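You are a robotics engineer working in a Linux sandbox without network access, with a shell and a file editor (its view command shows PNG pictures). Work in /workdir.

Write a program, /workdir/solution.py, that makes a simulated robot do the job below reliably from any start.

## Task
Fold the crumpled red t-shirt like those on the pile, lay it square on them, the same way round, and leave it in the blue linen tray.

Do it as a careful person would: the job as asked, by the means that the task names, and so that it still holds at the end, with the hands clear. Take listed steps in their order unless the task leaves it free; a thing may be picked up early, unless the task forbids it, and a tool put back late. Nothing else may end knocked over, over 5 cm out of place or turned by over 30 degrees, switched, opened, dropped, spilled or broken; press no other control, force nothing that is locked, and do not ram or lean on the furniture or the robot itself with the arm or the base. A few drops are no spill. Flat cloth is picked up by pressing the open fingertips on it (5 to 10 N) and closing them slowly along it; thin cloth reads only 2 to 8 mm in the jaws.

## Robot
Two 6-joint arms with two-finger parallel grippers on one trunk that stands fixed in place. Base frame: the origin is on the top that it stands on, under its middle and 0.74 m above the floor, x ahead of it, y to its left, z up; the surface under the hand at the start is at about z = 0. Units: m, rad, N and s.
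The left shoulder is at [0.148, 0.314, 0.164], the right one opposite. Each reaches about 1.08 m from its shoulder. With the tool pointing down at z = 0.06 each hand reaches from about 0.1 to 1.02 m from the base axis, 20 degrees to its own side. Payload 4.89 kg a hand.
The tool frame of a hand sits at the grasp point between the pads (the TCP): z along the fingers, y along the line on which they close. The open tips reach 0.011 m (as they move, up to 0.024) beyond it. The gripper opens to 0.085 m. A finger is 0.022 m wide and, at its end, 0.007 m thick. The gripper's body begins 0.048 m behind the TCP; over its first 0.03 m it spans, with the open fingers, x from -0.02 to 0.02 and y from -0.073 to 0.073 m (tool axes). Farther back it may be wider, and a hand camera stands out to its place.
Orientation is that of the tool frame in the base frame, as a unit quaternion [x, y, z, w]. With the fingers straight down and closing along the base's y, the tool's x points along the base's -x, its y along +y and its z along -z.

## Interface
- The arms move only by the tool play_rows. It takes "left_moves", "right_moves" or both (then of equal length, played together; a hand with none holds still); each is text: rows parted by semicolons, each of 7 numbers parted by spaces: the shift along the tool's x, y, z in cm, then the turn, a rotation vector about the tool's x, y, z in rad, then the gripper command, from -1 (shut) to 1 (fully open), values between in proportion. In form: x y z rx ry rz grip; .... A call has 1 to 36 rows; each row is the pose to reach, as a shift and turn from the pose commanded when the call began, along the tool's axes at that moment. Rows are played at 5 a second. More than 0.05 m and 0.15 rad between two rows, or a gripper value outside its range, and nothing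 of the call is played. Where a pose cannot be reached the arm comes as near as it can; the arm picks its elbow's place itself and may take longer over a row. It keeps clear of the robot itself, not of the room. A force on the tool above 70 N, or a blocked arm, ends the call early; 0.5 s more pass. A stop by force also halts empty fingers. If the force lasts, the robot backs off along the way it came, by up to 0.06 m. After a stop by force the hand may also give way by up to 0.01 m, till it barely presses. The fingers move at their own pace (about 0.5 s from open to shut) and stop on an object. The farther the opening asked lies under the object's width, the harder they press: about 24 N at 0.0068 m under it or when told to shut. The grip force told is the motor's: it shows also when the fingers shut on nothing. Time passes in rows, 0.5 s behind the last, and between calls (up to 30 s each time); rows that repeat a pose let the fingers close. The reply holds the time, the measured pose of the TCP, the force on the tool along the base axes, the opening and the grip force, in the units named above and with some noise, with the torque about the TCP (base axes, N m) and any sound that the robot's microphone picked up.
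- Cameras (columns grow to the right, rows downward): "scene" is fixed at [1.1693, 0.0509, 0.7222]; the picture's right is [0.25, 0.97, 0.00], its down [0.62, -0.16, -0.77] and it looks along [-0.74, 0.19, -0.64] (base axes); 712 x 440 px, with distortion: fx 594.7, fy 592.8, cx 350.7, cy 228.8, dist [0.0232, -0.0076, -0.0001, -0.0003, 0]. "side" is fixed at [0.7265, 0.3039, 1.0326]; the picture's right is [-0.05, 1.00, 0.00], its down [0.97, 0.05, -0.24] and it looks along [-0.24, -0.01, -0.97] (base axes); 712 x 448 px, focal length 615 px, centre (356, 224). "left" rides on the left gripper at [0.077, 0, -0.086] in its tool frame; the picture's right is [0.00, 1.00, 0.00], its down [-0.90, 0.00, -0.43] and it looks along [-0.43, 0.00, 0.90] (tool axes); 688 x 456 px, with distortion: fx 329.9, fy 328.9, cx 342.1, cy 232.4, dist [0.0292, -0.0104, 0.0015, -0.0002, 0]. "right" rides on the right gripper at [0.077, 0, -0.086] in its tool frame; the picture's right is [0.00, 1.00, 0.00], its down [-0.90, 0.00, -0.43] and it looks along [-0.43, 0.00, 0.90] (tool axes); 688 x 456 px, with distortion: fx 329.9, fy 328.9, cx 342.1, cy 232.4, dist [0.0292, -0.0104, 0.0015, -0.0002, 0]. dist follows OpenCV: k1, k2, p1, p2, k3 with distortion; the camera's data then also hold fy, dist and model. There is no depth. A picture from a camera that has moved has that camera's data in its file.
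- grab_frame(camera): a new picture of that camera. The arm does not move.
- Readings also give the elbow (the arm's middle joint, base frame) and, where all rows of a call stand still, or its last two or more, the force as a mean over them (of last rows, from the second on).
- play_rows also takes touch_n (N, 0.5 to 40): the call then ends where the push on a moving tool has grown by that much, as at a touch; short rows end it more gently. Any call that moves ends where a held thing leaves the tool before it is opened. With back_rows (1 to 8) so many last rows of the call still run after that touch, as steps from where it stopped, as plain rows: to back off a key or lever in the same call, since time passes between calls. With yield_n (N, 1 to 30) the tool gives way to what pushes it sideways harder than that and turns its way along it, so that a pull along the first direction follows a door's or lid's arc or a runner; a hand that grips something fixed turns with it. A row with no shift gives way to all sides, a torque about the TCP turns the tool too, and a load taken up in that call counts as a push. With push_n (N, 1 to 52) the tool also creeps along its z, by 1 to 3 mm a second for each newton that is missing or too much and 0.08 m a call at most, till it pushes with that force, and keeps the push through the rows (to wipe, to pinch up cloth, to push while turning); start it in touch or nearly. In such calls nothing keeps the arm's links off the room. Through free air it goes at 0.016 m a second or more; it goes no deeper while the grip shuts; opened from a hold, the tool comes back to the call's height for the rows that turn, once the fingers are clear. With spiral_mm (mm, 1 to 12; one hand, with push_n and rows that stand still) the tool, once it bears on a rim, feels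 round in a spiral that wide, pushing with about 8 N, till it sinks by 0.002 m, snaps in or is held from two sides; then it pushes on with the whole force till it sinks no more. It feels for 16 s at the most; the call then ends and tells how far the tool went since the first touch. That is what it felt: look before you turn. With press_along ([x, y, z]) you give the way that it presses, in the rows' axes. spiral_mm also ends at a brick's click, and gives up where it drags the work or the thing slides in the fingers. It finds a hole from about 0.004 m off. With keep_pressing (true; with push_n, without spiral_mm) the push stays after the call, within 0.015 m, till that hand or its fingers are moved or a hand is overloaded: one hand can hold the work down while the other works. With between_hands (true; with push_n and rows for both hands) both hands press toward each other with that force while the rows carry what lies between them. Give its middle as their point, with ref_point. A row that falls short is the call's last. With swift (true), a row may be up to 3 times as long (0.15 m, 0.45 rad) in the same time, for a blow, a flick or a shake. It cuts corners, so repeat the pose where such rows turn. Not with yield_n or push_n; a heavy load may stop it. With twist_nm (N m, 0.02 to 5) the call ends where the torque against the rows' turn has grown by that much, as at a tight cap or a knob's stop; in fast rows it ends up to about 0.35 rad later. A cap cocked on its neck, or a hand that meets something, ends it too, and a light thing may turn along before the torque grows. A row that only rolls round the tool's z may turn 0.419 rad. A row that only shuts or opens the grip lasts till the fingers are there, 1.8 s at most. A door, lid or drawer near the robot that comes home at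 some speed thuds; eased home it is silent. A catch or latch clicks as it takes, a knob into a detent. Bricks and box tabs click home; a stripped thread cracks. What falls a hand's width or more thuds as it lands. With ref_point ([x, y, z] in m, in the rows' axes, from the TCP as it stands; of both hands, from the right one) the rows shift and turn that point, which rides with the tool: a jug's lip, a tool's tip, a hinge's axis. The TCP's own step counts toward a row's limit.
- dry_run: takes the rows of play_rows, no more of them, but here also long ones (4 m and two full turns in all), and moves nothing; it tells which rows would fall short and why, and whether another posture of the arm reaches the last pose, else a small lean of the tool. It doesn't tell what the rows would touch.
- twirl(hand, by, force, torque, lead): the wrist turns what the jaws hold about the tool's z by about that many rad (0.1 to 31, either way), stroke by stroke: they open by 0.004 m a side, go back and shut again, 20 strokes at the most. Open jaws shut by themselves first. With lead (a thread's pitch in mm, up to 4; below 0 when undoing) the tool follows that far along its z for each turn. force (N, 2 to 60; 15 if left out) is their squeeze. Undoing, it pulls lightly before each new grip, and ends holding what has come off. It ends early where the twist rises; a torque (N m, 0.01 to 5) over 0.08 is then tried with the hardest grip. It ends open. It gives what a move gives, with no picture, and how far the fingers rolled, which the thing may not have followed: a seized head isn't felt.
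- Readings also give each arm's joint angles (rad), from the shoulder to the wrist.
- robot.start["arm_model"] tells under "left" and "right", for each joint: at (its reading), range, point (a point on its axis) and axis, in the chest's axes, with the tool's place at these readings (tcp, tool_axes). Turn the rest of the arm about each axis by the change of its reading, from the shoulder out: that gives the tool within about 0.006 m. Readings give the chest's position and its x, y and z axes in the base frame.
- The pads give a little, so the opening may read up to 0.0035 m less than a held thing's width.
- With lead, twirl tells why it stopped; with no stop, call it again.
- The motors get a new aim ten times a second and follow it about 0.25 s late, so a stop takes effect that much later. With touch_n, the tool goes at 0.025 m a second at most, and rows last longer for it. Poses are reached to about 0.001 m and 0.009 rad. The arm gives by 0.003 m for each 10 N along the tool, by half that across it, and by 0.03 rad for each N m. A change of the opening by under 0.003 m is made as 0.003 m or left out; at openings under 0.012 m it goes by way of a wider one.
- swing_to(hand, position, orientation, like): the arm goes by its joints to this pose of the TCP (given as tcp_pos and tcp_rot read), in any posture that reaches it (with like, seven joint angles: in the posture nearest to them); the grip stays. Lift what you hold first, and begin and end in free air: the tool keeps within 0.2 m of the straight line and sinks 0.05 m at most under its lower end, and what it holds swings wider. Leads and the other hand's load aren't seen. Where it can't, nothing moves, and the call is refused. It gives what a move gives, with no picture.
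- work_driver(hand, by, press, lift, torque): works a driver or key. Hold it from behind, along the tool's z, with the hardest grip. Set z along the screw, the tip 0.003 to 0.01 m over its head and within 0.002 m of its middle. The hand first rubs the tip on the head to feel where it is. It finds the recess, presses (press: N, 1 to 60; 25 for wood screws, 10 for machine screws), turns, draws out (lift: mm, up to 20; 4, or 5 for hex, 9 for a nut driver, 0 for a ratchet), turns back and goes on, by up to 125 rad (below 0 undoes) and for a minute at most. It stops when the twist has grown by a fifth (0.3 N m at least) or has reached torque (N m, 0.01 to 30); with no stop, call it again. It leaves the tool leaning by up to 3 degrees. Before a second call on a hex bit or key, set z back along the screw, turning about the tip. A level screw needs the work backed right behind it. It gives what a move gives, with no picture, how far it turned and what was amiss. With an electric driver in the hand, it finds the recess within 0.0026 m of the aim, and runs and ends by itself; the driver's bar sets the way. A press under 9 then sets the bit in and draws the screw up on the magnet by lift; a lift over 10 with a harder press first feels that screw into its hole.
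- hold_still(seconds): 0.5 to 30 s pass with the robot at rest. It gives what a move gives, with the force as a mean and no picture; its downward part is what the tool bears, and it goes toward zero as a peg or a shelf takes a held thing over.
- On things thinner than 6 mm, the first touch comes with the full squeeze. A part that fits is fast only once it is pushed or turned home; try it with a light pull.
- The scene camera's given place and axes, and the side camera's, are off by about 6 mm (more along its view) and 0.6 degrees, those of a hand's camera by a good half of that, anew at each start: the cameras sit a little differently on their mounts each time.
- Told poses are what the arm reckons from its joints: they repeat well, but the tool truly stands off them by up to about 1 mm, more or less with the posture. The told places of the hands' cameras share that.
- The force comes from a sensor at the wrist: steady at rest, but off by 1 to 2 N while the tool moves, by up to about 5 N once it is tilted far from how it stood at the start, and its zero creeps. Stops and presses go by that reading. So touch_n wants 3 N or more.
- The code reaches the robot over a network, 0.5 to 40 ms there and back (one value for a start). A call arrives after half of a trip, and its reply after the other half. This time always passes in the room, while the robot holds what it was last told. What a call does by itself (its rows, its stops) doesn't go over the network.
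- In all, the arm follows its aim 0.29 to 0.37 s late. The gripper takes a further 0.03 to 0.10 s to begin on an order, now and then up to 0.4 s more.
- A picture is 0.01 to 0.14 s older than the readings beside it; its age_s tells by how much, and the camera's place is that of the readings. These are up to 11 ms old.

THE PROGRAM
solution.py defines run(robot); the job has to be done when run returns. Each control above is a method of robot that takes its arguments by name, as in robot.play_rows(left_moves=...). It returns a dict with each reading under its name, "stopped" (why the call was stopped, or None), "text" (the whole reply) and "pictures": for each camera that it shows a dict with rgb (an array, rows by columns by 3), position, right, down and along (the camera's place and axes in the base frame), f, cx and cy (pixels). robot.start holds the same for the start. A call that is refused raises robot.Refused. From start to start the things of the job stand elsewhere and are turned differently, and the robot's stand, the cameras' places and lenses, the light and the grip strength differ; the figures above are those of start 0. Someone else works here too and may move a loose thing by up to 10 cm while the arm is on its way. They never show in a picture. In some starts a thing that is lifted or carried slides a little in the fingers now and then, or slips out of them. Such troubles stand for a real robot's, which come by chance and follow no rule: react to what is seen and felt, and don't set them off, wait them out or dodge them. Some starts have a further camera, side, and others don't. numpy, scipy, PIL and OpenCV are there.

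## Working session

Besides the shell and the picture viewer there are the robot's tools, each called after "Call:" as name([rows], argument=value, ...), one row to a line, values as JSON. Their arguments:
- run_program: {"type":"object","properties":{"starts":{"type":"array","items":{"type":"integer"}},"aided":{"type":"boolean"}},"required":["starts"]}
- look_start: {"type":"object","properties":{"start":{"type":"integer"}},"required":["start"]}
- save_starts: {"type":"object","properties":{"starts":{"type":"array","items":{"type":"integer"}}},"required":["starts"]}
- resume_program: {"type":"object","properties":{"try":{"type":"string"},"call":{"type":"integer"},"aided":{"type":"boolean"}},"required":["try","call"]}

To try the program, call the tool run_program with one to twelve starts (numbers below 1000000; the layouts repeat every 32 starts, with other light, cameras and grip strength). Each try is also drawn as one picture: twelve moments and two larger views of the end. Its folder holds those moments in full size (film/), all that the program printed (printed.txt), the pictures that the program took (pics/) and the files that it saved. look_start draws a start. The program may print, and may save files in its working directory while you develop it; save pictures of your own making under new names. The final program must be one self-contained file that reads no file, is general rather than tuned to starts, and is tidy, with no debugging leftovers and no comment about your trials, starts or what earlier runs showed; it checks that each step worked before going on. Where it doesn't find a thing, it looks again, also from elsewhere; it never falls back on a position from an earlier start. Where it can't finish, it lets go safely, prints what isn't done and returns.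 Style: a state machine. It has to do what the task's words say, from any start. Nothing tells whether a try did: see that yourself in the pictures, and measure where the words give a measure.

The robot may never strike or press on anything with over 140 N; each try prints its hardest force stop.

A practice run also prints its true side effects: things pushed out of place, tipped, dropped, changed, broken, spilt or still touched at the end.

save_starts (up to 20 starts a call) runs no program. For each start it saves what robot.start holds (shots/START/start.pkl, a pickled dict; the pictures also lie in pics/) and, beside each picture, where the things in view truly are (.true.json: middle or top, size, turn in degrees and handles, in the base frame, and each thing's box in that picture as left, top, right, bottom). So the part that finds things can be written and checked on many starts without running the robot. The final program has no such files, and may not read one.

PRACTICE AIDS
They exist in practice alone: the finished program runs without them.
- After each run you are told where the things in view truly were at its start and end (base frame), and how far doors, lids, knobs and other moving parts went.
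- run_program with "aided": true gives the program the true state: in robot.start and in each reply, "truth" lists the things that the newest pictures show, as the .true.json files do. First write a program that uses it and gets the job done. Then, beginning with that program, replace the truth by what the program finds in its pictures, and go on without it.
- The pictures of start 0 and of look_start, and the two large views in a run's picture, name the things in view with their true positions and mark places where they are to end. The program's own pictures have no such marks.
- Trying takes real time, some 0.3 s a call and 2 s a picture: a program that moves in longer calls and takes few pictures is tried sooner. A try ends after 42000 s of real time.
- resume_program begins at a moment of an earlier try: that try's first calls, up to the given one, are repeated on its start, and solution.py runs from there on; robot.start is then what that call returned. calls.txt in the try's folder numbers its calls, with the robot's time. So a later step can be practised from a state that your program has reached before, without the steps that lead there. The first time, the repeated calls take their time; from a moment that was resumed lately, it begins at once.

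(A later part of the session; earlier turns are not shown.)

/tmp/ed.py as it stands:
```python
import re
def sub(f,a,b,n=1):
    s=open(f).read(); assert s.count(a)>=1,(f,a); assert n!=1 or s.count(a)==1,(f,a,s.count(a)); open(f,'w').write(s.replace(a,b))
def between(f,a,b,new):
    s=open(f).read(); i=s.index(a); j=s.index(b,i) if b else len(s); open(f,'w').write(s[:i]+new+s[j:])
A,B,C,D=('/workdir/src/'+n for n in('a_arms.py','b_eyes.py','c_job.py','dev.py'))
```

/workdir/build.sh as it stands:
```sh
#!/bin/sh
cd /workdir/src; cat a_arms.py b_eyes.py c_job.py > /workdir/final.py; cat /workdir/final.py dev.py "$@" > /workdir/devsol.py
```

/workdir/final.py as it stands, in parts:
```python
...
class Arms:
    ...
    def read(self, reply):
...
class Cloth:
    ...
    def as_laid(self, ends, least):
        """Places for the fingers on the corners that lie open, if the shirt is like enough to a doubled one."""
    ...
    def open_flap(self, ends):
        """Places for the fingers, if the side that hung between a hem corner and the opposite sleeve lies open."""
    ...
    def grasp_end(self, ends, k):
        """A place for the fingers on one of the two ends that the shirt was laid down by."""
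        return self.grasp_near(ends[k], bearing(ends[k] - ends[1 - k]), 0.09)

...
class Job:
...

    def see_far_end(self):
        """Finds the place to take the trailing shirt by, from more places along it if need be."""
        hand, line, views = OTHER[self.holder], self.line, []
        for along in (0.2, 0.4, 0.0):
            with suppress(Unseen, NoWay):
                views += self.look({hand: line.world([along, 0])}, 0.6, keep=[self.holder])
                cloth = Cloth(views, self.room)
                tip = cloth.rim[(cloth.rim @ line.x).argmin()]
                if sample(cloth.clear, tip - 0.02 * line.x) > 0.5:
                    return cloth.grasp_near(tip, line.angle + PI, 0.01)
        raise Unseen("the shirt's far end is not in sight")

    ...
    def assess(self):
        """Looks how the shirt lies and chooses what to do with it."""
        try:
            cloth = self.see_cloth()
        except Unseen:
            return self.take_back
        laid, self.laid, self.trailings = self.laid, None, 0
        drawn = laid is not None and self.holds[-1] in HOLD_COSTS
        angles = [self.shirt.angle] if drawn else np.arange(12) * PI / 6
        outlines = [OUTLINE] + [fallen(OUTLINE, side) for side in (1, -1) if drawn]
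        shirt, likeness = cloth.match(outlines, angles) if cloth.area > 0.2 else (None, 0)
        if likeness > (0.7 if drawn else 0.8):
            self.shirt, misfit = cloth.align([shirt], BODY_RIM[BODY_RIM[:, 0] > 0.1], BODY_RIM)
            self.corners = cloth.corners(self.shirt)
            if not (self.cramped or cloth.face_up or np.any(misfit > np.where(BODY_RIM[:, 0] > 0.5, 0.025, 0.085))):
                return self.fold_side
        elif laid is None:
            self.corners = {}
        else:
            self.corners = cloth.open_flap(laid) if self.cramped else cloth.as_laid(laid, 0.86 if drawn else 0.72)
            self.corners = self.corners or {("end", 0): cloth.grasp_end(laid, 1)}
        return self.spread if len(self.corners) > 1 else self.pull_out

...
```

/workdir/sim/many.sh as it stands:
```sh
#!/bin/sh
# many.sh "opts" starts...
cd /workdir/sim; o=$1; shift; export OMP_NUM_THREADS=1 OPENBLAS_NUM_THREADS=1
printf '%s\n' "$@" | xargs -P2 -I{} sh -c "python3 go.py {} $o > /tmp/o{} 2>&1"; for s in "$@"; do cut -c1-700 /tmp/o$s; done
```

View /workdir/view/o.jpg

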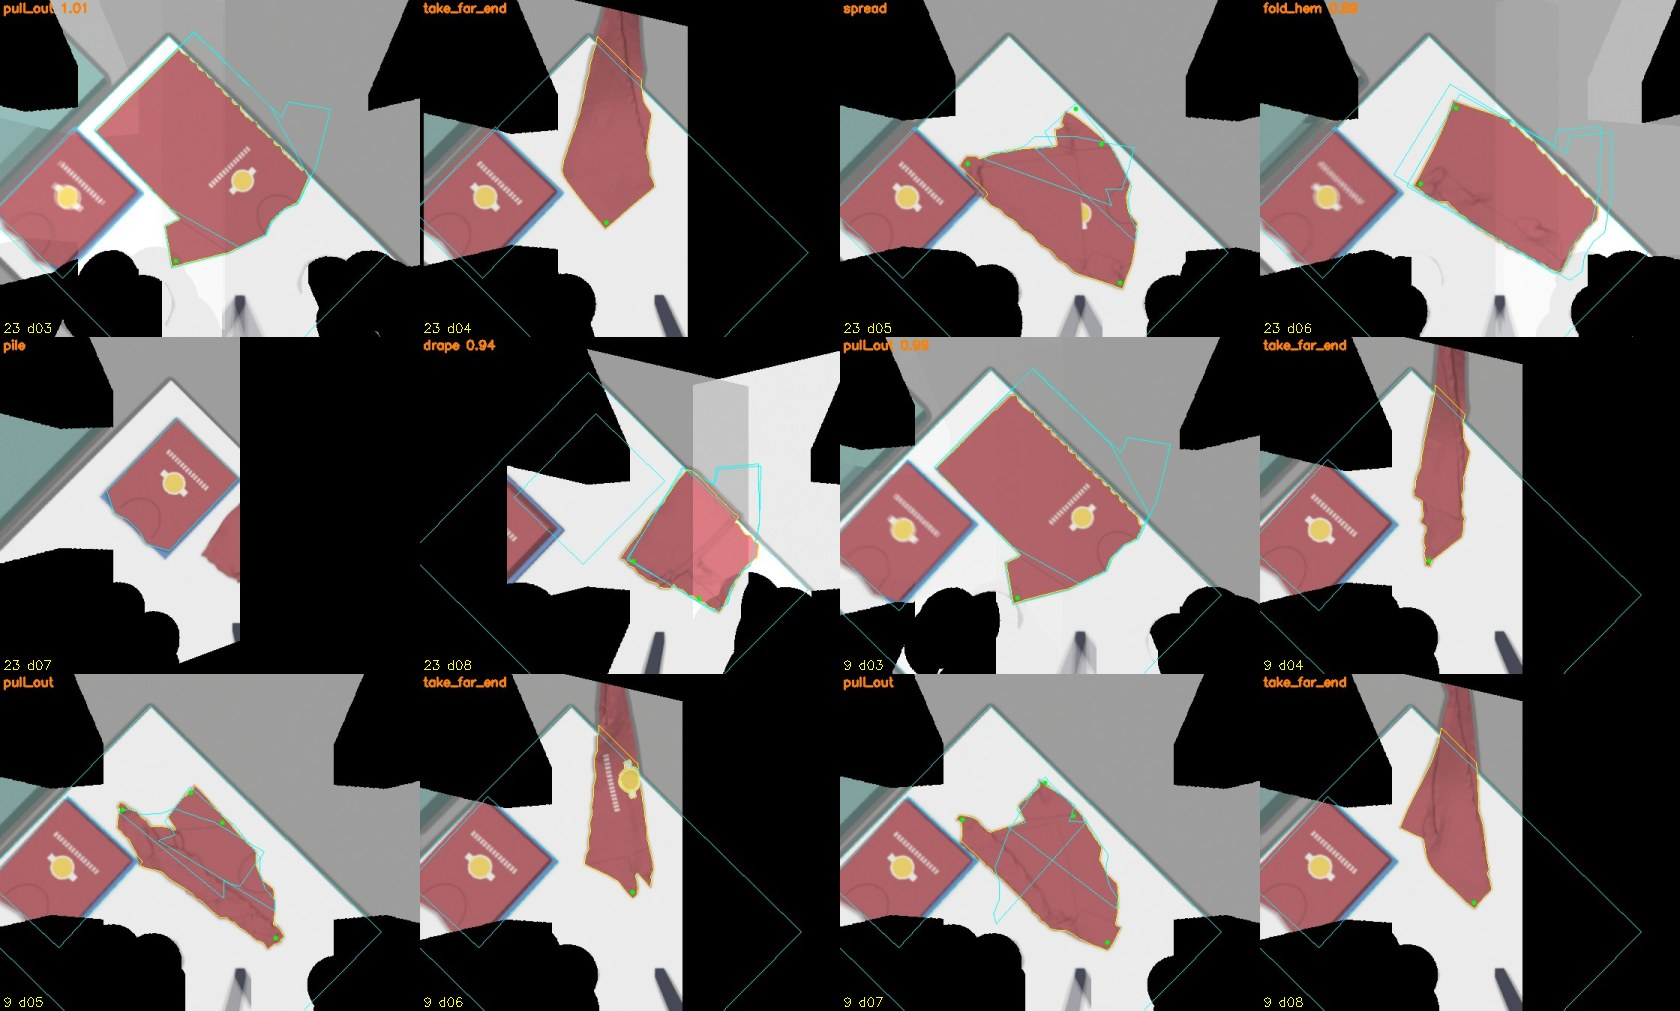

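```bash
cd /workdir; cat > /tmp/e9.py <<'E'
exec(open('/tmp/ed.py').read())
between(C,'        elif laid is None:\n','        return self.spread if len(self.corners) > 1','''        else:
            self.corners = {} if laid is None else self.laid_corners(laid, drawn)
''')
sub(C,'''    def see_far_end(self):''','''    def laid_corners(self, ends, drawn):
        """The corners of a shirt that has not come to lie flat; failing these, the end that the right hand held.

        Where room is short, pleats may hide the print: a shirt that was lifted by a known corner counts as face up.
        """
        cloth = self.cloth
        corners = cloth.open_flap(ends) if self.cramped else cloth.as_laid(ends, 0.86 if drawn else 0.72)
        cloth.face_up |= self.cramped and len(self.corners) > 1 and ("hem", 1) in corners
        return corners or {("end", 0): cloth.grasp_end(ends, 1)}

    def see_far_end(self):''')
E
python3 /tmp/e9.py; ./build.sh; awk 'length>120' final.py; time sim/many.sh "states=30 max_miss=3 'flat2=(0.46,0.078,-135,-1)'" 28 9; sim/many.sh "states=14 max_miss=2 every=9 'flat=(0.5,-0.06,-100,-1)'" 3 12
```

```text
28 72s t=148 (np.True_, 'tray 0.007 edges(near far right left) [-0.9  1.4 -0.2  1.9] fill 0.89 neck [-0.167  0.016  0.021] up True top 0.092') []
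   calibrate survey make_room assess spread pull_out trail take_far_end lay_open assess spread draw_flat fold_hem measure fetch_tray drape check finish
9 82s t=147 (np.False_, 'tray 0.007 edges(near far right left) [1.6 7.8 0.3 1.7] fill 0.73 neck [-0.116 -0.004  0.062] up True top 0.095') [(111.5, 'HIT box2 left -0.000 at [0.64 0.4  0.02]')]
   calibrate survey make_room assess spread pull_out trail take_far_end lay_open assess spread draw_flat fold_hem measure fetch_tray drape check finish
3 36s t=95 (np.False_, 'tray 0.007 edges(near far right left) [-0.3  5.2  1.4 -0.3] fill 0.82 neck [-0.165  0.019  0.018] up True top 0.091') []
   calibrate survey make_room assess spread draw_flat assess fold_side fold_hem measure fetch_tray drape check finish
12 57s t=99 (np.False_, 'tray 0.007 edges(near far right left) [-1.8  0.4  2.8 -0.7] fill 0.88 neck [-0.159 -0.003  0.038] up True top 0.088') []
   calibrate survey make_room assess spread draw_flat assess fold_side fold_hem measure fetch_tray drape check finish
real	1m24.039s
user	2m32.115s
sys	0m1.887s
```

```bash
cd /workdir; ls; cat build.sh real.sh; wc -l src/*; ps aux | grep python | head
```

```text
build.sh
devsol.py
exp
final.py
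pics
real.sh
runs
shots
sim
solution.py
src
src_F
src_v1
src_v2
src_v3
src_v4
src_v5
src_v6
src_v7
src_v8
src_v9
start0
tools
view
#!/bin/sh
cd /workdir/src; cat a_arms.py b_eyes.py c_job.py > /workdir/final.py; cat /workdir/final.py dev.py "$@" > /workdir/devsol.py
#!/bin/sh
# real.sh "DEV options" [extra src]
cd /workdir; o=$1; shift; ./build.sh "$@"; cp devsol.py solution.py; echo "DEV.update($o)" >> solution.py
   487 src/a_arms.py
   468 src/b_eyes.py
   999 src/c_job.py
   126 src/dev.py
  2080 total
agent    11913  0.0  0.0   4320  2676 ?        S    00:04   0:00 grep python
```

```bash
cd /workdir; cat src/c_job.py | sed -n 1,330p
```

```text
# ---------------------------------------------------------------- where and how to lay the shirt

DIAGONAL = 0.7
# The pairs of corners from which the shirt hangs open, with the cost of the creases that each leaves.
HOLD_COSTS = {("hem", "hem"): 0, ("hem", "shoulder"): 0, ("hem", "sleeve"): 10}
# The best corners to lift the shirt by, named as they lie when it is on its face, each with its hand.
LIFTS = [("sleeve", 1, "right"), ("hem", -1, "left"), ("shoulder", 1, "right"), ("hem", 1, "left"), ("end", 0, "right")]
PACKET = 0.362
WAIST = SHIRT_LENGTH - PACKET
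# How far a pinch draws an edge in, and how much cloth it and the crease take up together.
PINCH, GATHER = 0.021, 0.036
# The opening of the fingers on all four layers of the half folded shirt.
FOUR_LAYERS = 0.0055
HOVER = 0.1
# The real seconds that the job may take, and the robot's seconds for folding the shirt once and for the last steps.
TIME_ALLOWED, ROUND, ENDING = 41000, 340, 110
# How often the shirt is folded at most, and how many troubles are put up with.
ROUNDS, PATIENCE = 6, 20
FAST, CARRY, SLOW = 0.55, 0.33, 0.15
OVERVIEW, HANG_PLACE = np.array([0.45, 0.05]), np.array([0.48, 0.0])
CAMERA = np.array([0.077, 0, -0.086 - FINGERTIP])
PLACES = Frame(*(lambda x, y, angle: (np.c_[x.ravel(), y.ravel()], angle.ravel()))(
    *np.meshgrid(np.arange(0.1, 0.85, 0.02), np.arange(-0.45, 0.55, 0.02), np.arange(-24, 24) * PI / 24)))

# The path on which one side is folded in while the shirt is drawn flat.
FOLD_BACK = [(CARRY, 0.5, 0.62), (CARRY, 0.46, 0.42), (0.38, 0.24, 0.2), (0.25, 0.043, 0.115), (SLOW, 0.13, 0.075),
             (SLOW, 0.19, 0.012)]
# The hands' zigzag over the pile: speed, distance back from the last place, distance toward the collar, and height.
ZIGZAG = [(CARRY, 0.048, 0.008, 0.505), (0.2, 0.306, 0.008, 0.293), (0.2, 0.146, 0.004, 0.177),
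          (0.2, 0.033, 0, 0.067), (0.1, 0, 0, 0.018)]
# How much farther out than on the table the hands end: the one at the shoulder, and the one at the waist.
LAST_OUTSETS = (0.03, 0.022)
# A hand scoops up all layers of a crease: how far in it grips, how much it is tilted, and how far it sweeps.
BITE, TILT, SWEEP = 0.036, 0.45, 0.027

# How a held shirt comes to lie: the hands' speed and places at each stage, the way that they draw it,
# the points that it then covers, and how far the opened fingers stroke on to unroll what they had gathered.
Layout = namedtuple("Layout", "stages way cover stroke", defaults=[0.0])
# A layout put somewhere, a name for the hold, and the places where the hands pinch.
Option = namedtuple("Option", "cost layout frame hold points", defaults=[None, None])
# The half folded shirt: the places to take it by, the middle of its length, how far out its free side lies,
# and how far its collar lies toward the crease.
Packet = namedtuple("Packet", "grasps middle breadth collar")


def ramp(value, easy, limit):
    """A cost that begins at an easy value, grows steeply near a limit and has no bound a little beyond it."""
    square = np.maximum((value - easy) / (limit - easy), 0) ** 2
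    return np.where(square > 1.5, np.inf, square + 2 * square * square * square)


def reach_effort(hand, point, height=0.0):
    """A rough cost of having a hand at a place."""
    own, other = (length(point - BASES[h][:2]) for h in (hand, OTHER[hand]))
    return (ramp(np.hypot(own, max(height - 0.16, 0)), 0.85, 1.04) + ramp(own, 0.34, 0.24)
            + ramp(other, 0.33, 0.2) + ramp(length(point), 0.3, 0.14) + 5 * ramp(point[..., 0], 0.2, -0.15))


def effort(left, right, heights=(0.0, 0.0)):
    """A rough cost of having both hands at places."""
    crossed = np.abs(wrap(bearing(left - right) - bearing((left + right) / 2 + [0.3, 0]) - PI / 2))
    return sum(map(reach_effort, HANDS, (left, right), heights)) + ramp(crossed, 0.7, 2.2)


def either_way(*pairs):
    """The cost of taking both hands through pairs of places, whichever hand takes which."""
    return np.minimum(sum(effort(a, b) for a, b in pairs), sum(effort(b, a) for a, b in pairs))


def draw_path(depth):
    """The path that draws a shirt flat which hangs so deep: speed, distance short of the end, and height."""
    return [(CARRY, depth + 0.05, depth + 0.04), (CARRY, 0.86 * depth, 0.8 * depth), (0.38, 0.42 * depth, 0.35 * depth),
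            (0.3, 0.06, 0.035), (SLOW, 0, 0.012)]


def drawn_flat(ends, way, path, cover):
    """The layout of a shirt that hangs by two points and is drawn over the table on a path toward their ends."""
    return Layout([(speed, lifted({hand: end - back * unit(way) for hand, end in ends.items()}, height))
                   for speed, back, height in path], way, cover)


def turned_over(starts, ends, rise, height):
    """The stages that take two held points over to their ends in low arcs."""
    return [(SLOW if angle > 3 else 0.28,
             {hand: np.array([*(start + (ends[hand] - start) * (1 - math.cos(angle)) / 2),
                              height + rise * length(ends[hand] - start) * math.sin(angle)])
              for hand, start in starts.items()}) for angle in np.linspace(0, PI, 7)[1:]]


def rough_layouts(span, short):
    """The layouts of a shirt that is held by any two points, and drawn so much less far than it hangs."""
    depth = np.interp(span, [0.5, 0.72], [0.62, 0.47])
    path = [(speed, max(back - short, 0), height) for speed, back, height in draw_path(depth)]
    cover = cover_points(np.array([[0, span / 2], [0, -span / 2], [short - depth, -0.17], [short - depth, 0.17]]))
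    return [drawn_flat({"left": np.array([0, y]), "right": np.array([0, -y])}, 0.0, path, cover)
            for y in (span / 2, -span / 2)]


def hold_of(corners):
    """The kinds of two corners, if the shirt hangs open from them."""
    kinds, sides = zip(*sorted(corners))
    return kinds if kinds in HOLD_COSTS and (sides[0] == sides[1]) == (kinds[0] != kinds[1]) else None


def flat_layout(corners):
    """The layout of a shirt that is held by its hem or by one side."""
    ends = dict(zip(HANDS, map(grasp_place, corners)))
    way = bearing(ends["left"] - ends["right"]) + PI / 2
    way += PI * ((COVER.mean(0) - ends["left"]) @ unit(way) > 0)
    cover = COVER[(COVER - ends["left"]) @ unit(way) < 0.04]
    return drawn_flat(ends, way, draw_path(((ends["left"] - OUTLINE) @ unit(way)).max() - 0.015), cover)


def creased_layout(corners):
    """The layout of a shirt that is held by one side, which is folded in as it comes down."""
    side = corners[0][1]
    ends = dict(zip(HANDS, map(grasp_place, corners)))
    cover = cover_points(folded_outline(side, 0))
    return drawn_flat(ends, side * PI / 2, FOLD_BACK, cover)._replace(stroke=-0.03)


def spanned(layout, span):
    """The layout with the hands a given distance apart."""
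    stages = [(speed, spaced((ends["left"] + ends["right"])[:2] / 2, bearing(ends["left"] - ends["right"]), span,
                             ends["left"][2])) for speed, ends in layout.stages]
    return layout._replace(stages=stages)


def folded_places(places, side):
    """Where places on one side go when it is folded in."""
    return np.c_[places[:, 0], side * np.minimum(2 * SIDE_FOLD + GATHER - side * places[:, 1], SIDE_FOLD - 0.038)]


def hem_places(side):
    """Where the hem is pinched once one side is folded in."""
    return np.array([[INSET, side * (SIDE_FOLD - INSET)], [INSET, -side * 0.2]])


def raised_places(places):
    """Where places on the hem go when it is brought up over the waist, and a little farther if they fall short."""
    along = 2 * WAIST - GATHER - places[:, 0]
    return np.c_[along + np.clip(0.54 - along, 0, 0.02) + [0, 0.01], places[:, 1] + 0.004 * np.sign(places[0, 1])]


def usual_packet(side):
    """The half folded shirt as it should be, held on its folded side at the shoulder and at the waist."""
    grasps = np.array([[0.56, side * (SIDE_FOLD - BITE)], [WAIST + 0.042, side * (SIDE_FOLD - BITE)]])
    return Packet(grasps, WAIST + PACKET / 2, HALF_OUTLINE[0, 1], 0.0)


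def pile_layout(hands, side, packet):
    """The layout, in the pile's frame, of the half folded shirt that is held at two places on its crease."""
    along = packet.middle - packet.grasps[:, 0] + [-0.005, 0.002]
    across = side * packet.grasps[:, 1] + LAST_OUTSETS - np.clip(packet.collar, -0.02, 0.02) / 3
    lack = np.clip(HALF_OUTLINE[0, 1] - packet.breadth, -0.03, 0.015) / 2
    stages = [(speed, {hand: np.array([x - up, side * (y - back - lack * min(height / 0.3, 1)), PILE_TOP + height])
                       for hand, x, y in zip(hands, along, across)}) for speed, back, up, height in ZIGZAG]
    return Layout(stages, side * PI / 2, PILE_OUTLINE)


def stage_effort(points, frames):
    return effort(*(frames.world(points[hand]) for hand in HANDS), [points[hand][2] for hand in HANDS])


def placements(layout, room, goal):
    """Options of frames in which the shirt could be laid out, the best first."""
    def kept(frames, cost):
        return Frame(frames.origin[cost < np.inf], frames.angle[cost < np.inf]), cost[cost < np.inf]

    way, across = unit(layout.way), unit(layout.way + PI / 2)
    farthest, *_, last = sorted((points for _, points in layout.stages), key=lambda points: points["left"][:2] @ way)
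    frames = PLACES.moved(-layout.cover.mean(0))
    frames, cost = kept(frames, stage_effort(last, frames))
    for end in last.values():
        cost += ramp(room.free(frames.world(end)), 0.06, 0.02)
        cost += ramp(room.off_tray(frames.world(end[:2] - 0.1 * way)), 0.06, 0.02)
    frames, cost = kept(frames, cost + stage_effort(farthest, frames))
    spread = (layout.cover - farthest["left"][:2]) @ across
    curtain = frames.world(farthest["left"][:2] + np.linspace(spread.min(), spread.max(), 9)[:, None, None] * across)
    cost += 3 * ramp(off_robot(curtain).min(0), 0.16, 0.06) + ramp(room.off_counter(curtain).min(0), 0.15, 0.05)
    for share, hand in itertools.product((0.25, 0.5, 0.75), HANDS):
        cost += ramp(length(frames.world(farthest[hand] + share * (last[hand] - farthest[hand]))), 0.15, 0.1)
    frames, cost = kept(frames, cost)
    points = frames.world(layout.cover[:, None])
    off = (room.on_table(points) < 0).mean(0)
    cost += 3 * ramp(off, 0, 0.3) + 25 * off
    cost += 3 * ramp(room.off_tray(points).min(0), 0.04, -0.03) + 3 * ramp(off_robot(points).min(0), 0.05, 0.01)
    frames, cost = kept(frames, cost)
    cost += goal(frames)
    return [Option(cost[k], layout, Frame(frames.origin[k], frames.angle[k]))
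            for k in np.argsort(cost)[:36:3] if cost[k] < np.inf]


def trail_lines(hand, room):
    """Frames along whose x a hand could trail the shirt, whose far end comes to lie a little past their origin."""
    start, end = PLACES.world([-0.08, 0]), PLACES.world([0.7, 0])
    cost = reach_effort(hand, start, 0.82) + ramp(-end[:, 0], -0.35, -0.15)
    cost += 2 * ramp(room.on_table(start), 0.12, -0.03)
    cost += 3 * ramp(room.on_table(end), 0.06, -0.12) + 4 * ramp(room.off_tray(PLACES.world([0.47, 0])), 0.2, 0.04)
    for x in (0.02, 0.3):
        cost += effort(**{hand: end, OTHER[hand]: PLACES.world([x, 0])}) ** 2 / 2
    for x in (-0.02, 0.14, 0.3):
        cost += 2 * ramp(room.free(PLACES.world([x, 0])), 0.15, 0.04)
    for x in (0.4, 0.55, 0.7):
        cost += ramp(off_robot(PLACES.world([x, 0])), 0.22, 0.1)
    return [Frame(PLACES.origin[k], PLACES.angle[k]) for k in np.argsort(cost)[:30:2] if cost[k] < np.inf]


def pair_step(speed, left, right, grip=SHUT, tilt=None, rests=False, pause=0.0):
    """A step of both hands, which head along the line between them; a tilt points their fingers off it that way."""
    yaw = wrap(bearing(np.subtract(left, right)), PI / 2)
    leans = ANY_LEAN if tilt is None else BOTH_TIPS_DOWN + [0, np.dot(tilt, unit(yaw + PI / 2))]
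    return Step(speed, {hand: Aim(point, yaw, grip, leans, rests) for hand, point in zip(HANDS, (left, right))}, pause)


def lifted(points, height):
    return {hand: np.array([*point[:2], height]) for hand, point in points.items()}


def shifted(points, across, rise=0.0):
    return {hand: point + [*across, rise] for hand, point in points.items()}


def descent(points, grip=AJAR, tilt=(0, 0)):
    """Steps that bring the open fingers of both hands down on two places."""
    return [pair_step(speed, **shifted(points, (0, 0), rise), grip=grip, tilt=tilt, rests=True)
            for speed, rise in [(FAST, HOVER), (0.25, 0.025), (0.08, 0)]]


def square_on(steps):
    return [step._replace(aims={hand: aim._replace(square=True) for hand, aim in step.aims.items()}) for step in steps]


def spaced(middle, angle, span, height):
    return lifted({"left": middle + unit(angle) * span / 2, "right": middle - unit(angle) * span / 2}, height)


def carry_steps(points, middle, target, clearance):
    """Steps that lift two held points above the middle of the cloth and swing them round to above a target."""
    (start, line), (end, final) = (((p["left"] + p["right"])[:2] / 2, (p["left"] - p["right"])[:2])
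                                   for p in (points, target))
    first, last = wrap(bearing(line), PI / 2), wrap(bearing(final), PI / 2)
    route = [(start + 0.4 * (middle - start), first, 0.3)]
    route += [(middle + share * (end - middle), first + share * (last - first), 1) for share in np.linspace(0, 1, 4)]
    steps = []
    for centre, angle, rise in route:
        ends = spaced(centre, angle, length(line) + rise * (length(final) - length(line)), 0)
        for hand in HANDS:
            ends[hand][2] = (1 - rise) * points[hand][2] + rise * (target[hand][2] + clearance)
        steps.append(pair_step(CARRY, **ends))
    return steps


def placed_stages(layout, frame):
    return [(speed, {hand: np.array([*frame.world(p), p[2]]) for hand, p in ends.items()})
            for speed, ends in layout.stages]


def lay_legs(option):
    """Legs that let the held shirt down and let go of it."""
    stages, stroke = placed_stages(option.layout, option.frame), option.layout.stroke
    onward = stroke * unit(option.frame.angle + option.layout.way)
    release = [(SLOW, 0, 0, NARROW, 0.4), (SLOW, 0.15, 0.005, NARROW, 0), (0.1, 1, 0.005, NARROW, 0)]
    release = (release if stroke else [(SLOW, 0, 0, AJAR, 0.35)]) + [(CARRY, 1, 0.11, AJAR, 0)]
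    return [[pair_step(speed, **ends) for speed, ends in stages],
            [pair_step(speed, **shifted(stages[-1][1], share * onward, rise), grip=grip, pause=pause)
             for speed, share, rise, grip, pause in release]]


def hanging_legs(points, middle, option, slack=0.0):
    """Legs that hang the shirt from two held points above where it is to be let down, do so, and let go of it.

    The hands get no farther apart on the way there than they are at first.
    """
    ends = placed_stages(option.layout, option.frame)[0][1]
    line = ends["left"] - ends["right"]
    span = min(length(line) - slack, length(points["left"] - points["right"]) + 0.01)
    target = spaced((ends["left"] + ends["right"])[:2] / 2, bearing(line), span, ends["left"][2])
    carry = carry_steps(points, middle, target, 0.03) + [pair_step(0.07, **target)] * (not slack)
    return [carry, *lay_legs(option)]


def drape_legs(points, inward, layout, pile, last_tilt):
    """Legs that scoop up a crease at two points, peel it off the table, carry it to the pile, drape it and let go."""
    stages = placed_stages(layout, pile)
    back, peeled = -unit(pile.angle + layout.way), shifted(points, 0.1 * inward, 0.17)
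    peel = [pair_step(SLOW, **shifted(points, 0.005 * inward, 0.04), tilt=TILT * inward),
            pair_step(0.25, **peeled, tilt=TILT * inward)]
    carry = carry_steps(peeled, (peeled["left"] + peeled["right"])[:2] / 2 + 0.1 * inward, stages[0][1], 0.04)
    tilt = last_tilt * back
    down = [pair_step(speed, **ends, tilt=tilt if k > 2 else None) for k, (speed, ends) in enumerate(stages)]
    let_go = [pair_step(speed, **shifted(stages[-1][1], -away * back, rise), grip=NARROW, tilt=lean, pause=pause)
              for speed, away, rise, lean, pause in [(SLOW, 0, 0.004, tilt, 0.4), (0.08, 0.03, 0.025, tilt, 0),
                                                     (CARRY, 0.02, 0.11, None, 0)]]
    scoop = descent(shifted(points, -SWEEP * inward, -0.001), WIDE, TILT * inward)
    return [square_on(scoop), square_on(peel),
            carry + [down[0]._replace(speed=0.12, pause=0.6)], down[1:], let_go]


def push_ways(tray, target, gap):
    """Ways to set the open fingertips beside the tray and push it toward a frame, with a slight slant and turn at most.

    On its left the hand leans over the tray, as the counter overhangs there. Also returns the frame that results.
    """
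    shift = tray.local(target.origin)
    axis = np.abs(shift).argmax()
    way, end = np.eye(2)[axis] * np.sign(shift), abs(shift[axis])
    shift = np.where(way, shift, shift.clip(-end / 4, end / 4))
    turn = np.clip(target.angle - tray.angle, -end / 3, end / 3)
    lean, slant, aside = (0.42, 0.24, 0.02) if way[1] < 0 else (-0.12, -0.1, 0)

    def pushed(share):
        return Frame(tray.world(share * shift), tray.angle + share * turn)

    def at(flip, speed, ahead, height, pause=0.0):
        frame = pushed(max(ahead, 0) / end)
        side = Frame(frame.world([aside, 0] - shift / end * (TRAY_HALF[axis] + 0.0115)), frame.angle + bearing(way))
        aim = Aim([*side.world([min(ahead, 0) + slant * height, 0]), height], side.angle + flip, WIDE,
                  np.array([[-lean * math.cos(flip), 0]]), True)
        return Step(speed, {"left": aim}, pause)

    legs = [[(FAST, -0.008, 0.19), (0.25, -gap, 0.05)], [(0.1, -gap, 0.002)],
            [(0.1, end, 0.002, 0.25), (0.1, end - 0.02, 0.006), (0.3, end - 0.03, 0.19)]]
    return [[[at(flip, *step) for step in leg] for leg in legs] for flip in (0, PI)], pushed(1)


def camera_aim(place, target, yaw):
    """The aim that puts a hand's camera at a place, with a target in the part of its picture that is clear."""
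```

```bash
cd /workdir; cp -r src src_v10; ./real.sh "max_miss=8,states=80,film=1,raw=1,once=300"; tail -3 solution.py; cat src/dev.py; python3 -c "import ast;ast.parse(open('solution.py').read())"
```

```text
        if state is None or job.misses>DEV['max_miss']: break
    _flush('end'); _say('END'); _Log.f.close(); _Log.f=None
DEV.update(max_miss=8,states=80,film=1,raw=1,once=300)


# ================================================================ development wrapper
import time as _time, pickle as _pickle, os as _os, traceback as _tb
DEV = dict(stop=None, resume=None, max_miss=1, states=30)
class _Log:
    f=None; n=0; t0=_time.time(); dir='.'; robot=None; calls=0; clock=0
def _say(*a):
    m=' '.join(str(x) for x in a)
    if _Log.f is None: _Log.f=open(_Log.dir+'/log.txt','a')
    _Log.f.write(f'{_time.time()-_Log.t0:5.0f}s t={_Log.clock:5.1f} #{_Log.calls} {m}\n'); _Log.f.flush()
def _r(v,n=3): return np.round(np.asarray(v,float),n).tolist()
def _fr(f): return f'({f.origin[0]:.3f},{f.origin[1]:.3f},{math.degrees(f.angle):.1f})'
class _Spy:
    def __init__(s,r): s.r=r; s.start=r.start; s.Refused=r.Refused
    def __getattr__(s,name):
        def call(**k):
            o=getattr(s.r,name)(**k); _Log.calls+=1; _Log.clock=o.get('clock',_Log.clock)
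            if name!='grab_frame':
                m=name[:4]+' '+','.join(a for a in k if 'moves' not in a and a!='swift')
                for h in HANDS: m+=f" | {_r(o[h+'_tcp_pos'])} F{_r(o[h+'_force'],1)} g{o[h+'_finger_gap']}"
                if o['stopped']: m+=' STOP '+o['stopped'][:80]
                for l in o['text'].split('\n'):
                    if 'reach' in l or 'sound' in l or 'heard' in l: m+='\n      ! '+l[:220]
                _say(' ',m)
                if DEV.get('film') and name=='play_rows' and min(o['left_finger_gap'],o['right_finger_gap'])<0.02 and 'push_n' not in k:
                    f=s.r.grab_frame(camera='scene'); _Log.calls+=1; cv2.imwrite(f"{_Log.dir}/c{_Log.calls:03d}_{_last.get('state','')}.jpg",(255*(f['pictures']['scene']['rgb'][:,:,::-1]/255.)**0.7).astype(np.uint8),[1,85])
            for t in o.get('truth',None) or []:
                if name=='grab_frame' and t['name']=='red staff t-shirt': _last['truth']=t
                if name=='grab_frame' and t['name']=='red staff t-shirt' and 'neck' in t and t['neck']!=getattr(s,'neck',0): s.neck=t['neck']; _say('    truth open',t['lies_open'],'neck',t['neck'],'own',t['own_corners'],'top',t['top_z']); _last.get('state')=='check' and _say('    TRUTH',[x for x in o['truth'] if 'shirt' in x['name']])
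            return o
        return call
def _px(p): return ((np.asarray(p)[...,:2]-CORNER)/CELL)[...,::-1].round().astype(np.int32)
_last={}
def _show(tag,views=None,z=0.006,lines=(),dots=(),mask=None):
    views=views or _last['views']; im=np.zeros((*GRID.shape[:2],3),np.float32); n=np.zeros(GRID.shape[:2],np.float32)
    for v in views: c,k=v.from_above(z); im+=c*k[...,None]; n+=k
    im=(np.clip(im/np.maximum(n,1)[...,None]*0.9,0,1)**0.75*255).astype(np.uint8)
    if mask is not None: cv2.drawContours(im,cv2.findContours(mask.astype(np.uint8),0,1)[0],-1,(255,255,0),1)
    for l in lines: cv2.polylines(im,[_px(l)],True,(0,255,255),1)
    for d in dots:
        if d is not None: cv2.circle(im,tuple(map(int,_px(d))),3,(0,255,0),-1)
    im=np.ascontiguousarray(im[::-1,::-1][70:520,100:660]); cv2.putText(im,tag,(4,16),0,0.55,(255,128,0),2); _Log.n+=1
    cv2.imwrite(f'{_Log.dir}/d{_Log.n:02d}_{tag.split()[0]}.jpg',im[:,:,::-1],[1,88])
def _wrap(owner,name,after):
    f=getattr(owner,name) if not isinstance(owner,dict) else owner[name]
    def g(*a,**k):
        o=f(*a,**k); after(o,*a,**k); return o
    g.__name__=name
    if isinstance(owner,dict): owner[name]=g
    else: setattr(owner,name,g)
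def _cloth(o,s,views,room): _last.update(views=list(views),cloth=s,room=room,lines=[],dots=[],tag=''); _say(f'  cloth area {s.area:.3f} hidden {s.hidden:.4f} up {s.face_up} pale {len(s.pale)} at {_r(s.centre)}')
def _match(o,s,outline,angles): _last['lines'].append(o[0].world(outline[0])); _last['tag']+=f' {o[1]:.2f}'; _say(f'  match {_fr(o[0])} iou {o[1]:.3f}')
def _laid(o,s,ends,*a): _last['dots']+=list(o.values()); _say('  as_laid',{k:v is not None and _r(v) for k,v in o.items()})
def _flush(tag):
    if _last.get('cloth') is not None and _last.get('tag') is not None:
        r=_last['room']; _show(tag+_last['tag'],lines=_last['lines']+[r.table.world(box(r.table_half)),r.tray.world(box(TRAY_HALF))],dots=_last['dots'],mask=_last['cloth'].mask); _last['tag']=None
def _pinch(s,hands,*a,**k):
    if _last.get('dots') is not None: _last['dots']+=[s.point(h) for h in hands]
    _flush(_last.get('state','')); return _pinch0(s,hands,*a,**k)
_pinch0=Arms.pinch; Arms.pinch=_pinch
_c0=Cloth.__init__
def _c1(s,*a): _flush(_last.get('state','')) if _last.get('lines') else None; _c0(s,*a); _cloth(None,s,*a)
Cloth.__init__=_c1
def _tagged(f):
    def g(*a,**k):
        if _last.get('tag') is None: _last['tag']=''
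        return f(*a,**k)
    return g
def _dbl(o,s,ends):
    _say(f'  doubled iou {o[0]:.3f} pleats {o[3]:.3f}')
    if o[1] is not None: _last['tag']+=f' d{o[0]:.2f}'; q=o[1].local(np.vstack([np.linspace(a,b,8) for a,b in zip(OUTLINE,np.roll(OUTLINE,-1,0))])); q[:,1]=np.maximum(abs(q[:,1])-o[3],0); _last['lines']=[o[2].world(q)]
_wrap(Cloth,'doubled',_tagged(_dbl)); _wrap(Cloth,'match',_tagged(_match)); _wrap(Cloth,'as_laid',_laid); _wrap(Cloth,'open_flap',_laid)
_wrap(Cloth,'align',_tagged(lambda o,s,f,an,p:(_last['lines'].append(o[0].world(p)),_say(f'  align {_fr(o[0])} mm',np.nan_to_num(o[1]*1000,nan=-1).round().astype(int).tolist())))); _wrap(Cloth,'edge',lambda o,s,f,p,w:_say(f'  edge from {_r(p)} way {w}: {o:.3f}'))
_wrap(Cloth,'squared',_tagged(lambda o,s,f,sd,st,*a:(_last['lines'].append(o.world(folded_outline(sd,0 if st[0]<0.2 else WAIST))),_say(f'  squared {_fr(o)} side {sd}'))))
_wrap(Cloth,'collar',lambda o,s,f:_say(f'  collar {o:.3f}')); _wrap(Cloth,'straightened',lambda o,s,f,sd:_say(f'  straight {_fr(o)} side {sd}')); _wrap(globals(),'packet_flaws',lambda o,v,p:_say('  flaws',{k:round(float(x),2) for k,x in o.items()})); _wrap(globals(),'tray_strays',lambda o,v,r:o and _say('  TRAY STRAYS'))
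_wrap(globals(),'picture_skew',lambda o,v:_say('  skew',_r(o,2),[_r(x.picture['position']) for x in v]))
_wrap(globals(),'find_tray',lambda o,v,*a:_say('  tray',_fr(o[0]),f'seen {o[1]:.2f}'))
_wrap(globals(),'find_pile',lambda o,v,t:(_say('  pile',_fr(o)),_show('pile',v,PILE_TOP,[o.world(PILE_OUTLINE)])))
_wrap(globals(),'find_table',lambda o,v,t:(_say('  table',_fr(o[0]),_r(o[1])),_show('table',v,0,[o[0].world(box(o[1])),t.world(box(TRAY_HALF))])))
def _looked(o,*a,**k):
    _last.update(seen=o)
    if DEV.get('raw') and _last.get('state')=='take_far_end': cv2.imwrite(f"{_Log.dir}/r{_Log.calls:03d}_far.jpg",(o[0].picture['rgb'][:,:,::-1]*(0.6+0.4*o[0].layers[...,3:])).astype(np.uint8))
    if DEV.get('raw') and _last.get('state') in('calibrate','survey','fold_hem','measure','check','finish','fetch_tray'):
        for i,v in enumerate(o):
            n=f"{_Log.dir}/r{_Log.calls:03d}_{_last['state']}{i}"; cv2.imwrite(n+'.jpg',v.picture['rgb'][:,:,::-1],[1,95]); _pickle.dump(({k:x for k,x in v.picture.items() if k!='rgb'},cv2.imencode('.png',v.layers[...,3].astype(np.uint8))[1]),open(n+'.pkl','wb'))
_wrap(Job,'look',_looked)
_lb0=Job.left_behind
def _lb(s):
    _last['truth']=None; _V=View.__init__; got=[]
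    def v(o,*a): _V(o,*a); got.append(o)
    View.__init__=v; r=_lb0(s); View.__init__=_V; spot=s.shirt.world(box([0.04,0.02])+[0.56,s.side*0.11])
    _show('peel',got,0.006,[spot,s.shirt.world(folded_outline(s.side,WAIST))]); n=f"{_Log.dir}/r{_Log.calls:03d}_peel0"; cv2.imwrite(n+'.jpg',got[0].picture['rgb'][:,:,::-1],[1,95])
    _pickle.dump(({k:x for k,x in got[0].picture.items() if k!='rgb'},cv2.imencode('.png',got[0].layers[...,3].astype(np.uint8))[1]),open(n+'.pkl','wb'))
    t=_last['truth']; _say('  left_behind',r,'scoop',BITE,TILT,SWEEP,'truth',t and t.get('neck'))
    if r and DEV.get('scoops'): globals().update(zip(('BITE','TILT','SWEEP'),DEV['scoops'][s.scoops%len(DEV['scoops'])]))
    return r
Job.left_behind=_lb
def print(*a):
    import sys; e=sys.exc_info()[1]; _say('TROUBLE',*a)
    if e is not None and not isinstance(e,Trouble): _say(_tb.format_exc())
def run(robot):
    robot=_Spy(robot); job=Job(robot); state=job.calibrate
    if DEV['resume']:
        c=np.array(robot.start['left_tcp_pos']+robot.start['right_tcp_pos']); import glob
        S=[_pickle.load(open(f,'rb')) for p in DEV['resume'] for f in glob.glob(p)]; S=min(S,key=lambda d:np.abs(d['at']-c).max())
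        F=lambda v:Frame(*v[1:]) if isinstance(v,tuple) and len(v)==3 and isinstance(v[0],str) and v[0]=='F' else v
        job.__dict__.update({k:F(v) for k,v in S['job'].items()}); job.room.__dict__.update({k:F(v) for k,v in S['room'].items()})
        job.packet=job.packet and Packet(*(*job.packet,0.0)[:4]); job.arms.pose=S['pose']; job.arms.holding=S['holding']; job.arms.skew=S.get('skew',job.arms.skew); job.arms.read(robot.start); job.restart=job.make_room; state=getattr(job,S['state']); _Log.calls=S['calls']
        if S['cloth']: job.cloth=Cloth.__new__(Cloth); job.cloth.__dict__.update(S['cloth']); job.cloth.evidence=1.0*job.cloth.mask-job.cloth.clear
    DEV.get('setup',lambda j:None)(job); seen=set()
    for _ in range(DEV['states']):
        name=state.__name__; _say('STATE',name); _last['state']=name
        P=lambda d:{k:('F',v.origin,v.angle) if isinstance(v,Frame) else tuple(v) if isinstance(v,Packet) else v for k,v in d.items() if k not in('robot','room','arms','cloth','finals','option','restart','tried')}
        o=job.arms.reply
        _pickle.dump(dict(at=np.array(list(o['left_tcp_pos'])+list(o['right_tcp_pos'])),job=P(job.__dict__),room=P(job.room.__dict__),pose=job.arms.pose,holding=job.arms.holding,skew=job.arms.skew,state=name,calls=_Log.calls,
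                          cloth=job.cloth and {k:v for k,v in job.cloth.__dict__.items() if k!='evidence'}),open(f'{_Log.dir}/s{_Log.calls:03d}_{name}.pkl','wb'))
        if name==DEV['stop'] or _Log.clock>DEV.get('tmax',1e9) and name in('pull_out','trail','spread','recover'): break
        if name==DEV.get('stop2') and name in seen: break
        if DEV.get('once') and (job.drapes and name=='pull_out' or _Log.clock>DEV['once'] and name in('pull_out','trail','spread')): break
        seen.add(name); m=job.misses; state=job.step(state)
        if name=='check':
            _show('check',_last['seen'],0.06,[job.pile.world(PILE_OUTLINE)])
            if DEV.get('redo') and state==job.finish and DEV['redo'](job,robot): job.undone['folded']='x'; job.restart=job.make_room; state=job.take_back; DEV.update(redo=None,stop='pull_out')
        if state is None or job.misses>DEV['max_miss']: break
    _flush('end'); _say('END'); _Log.f.close(); _Log.f=None
```

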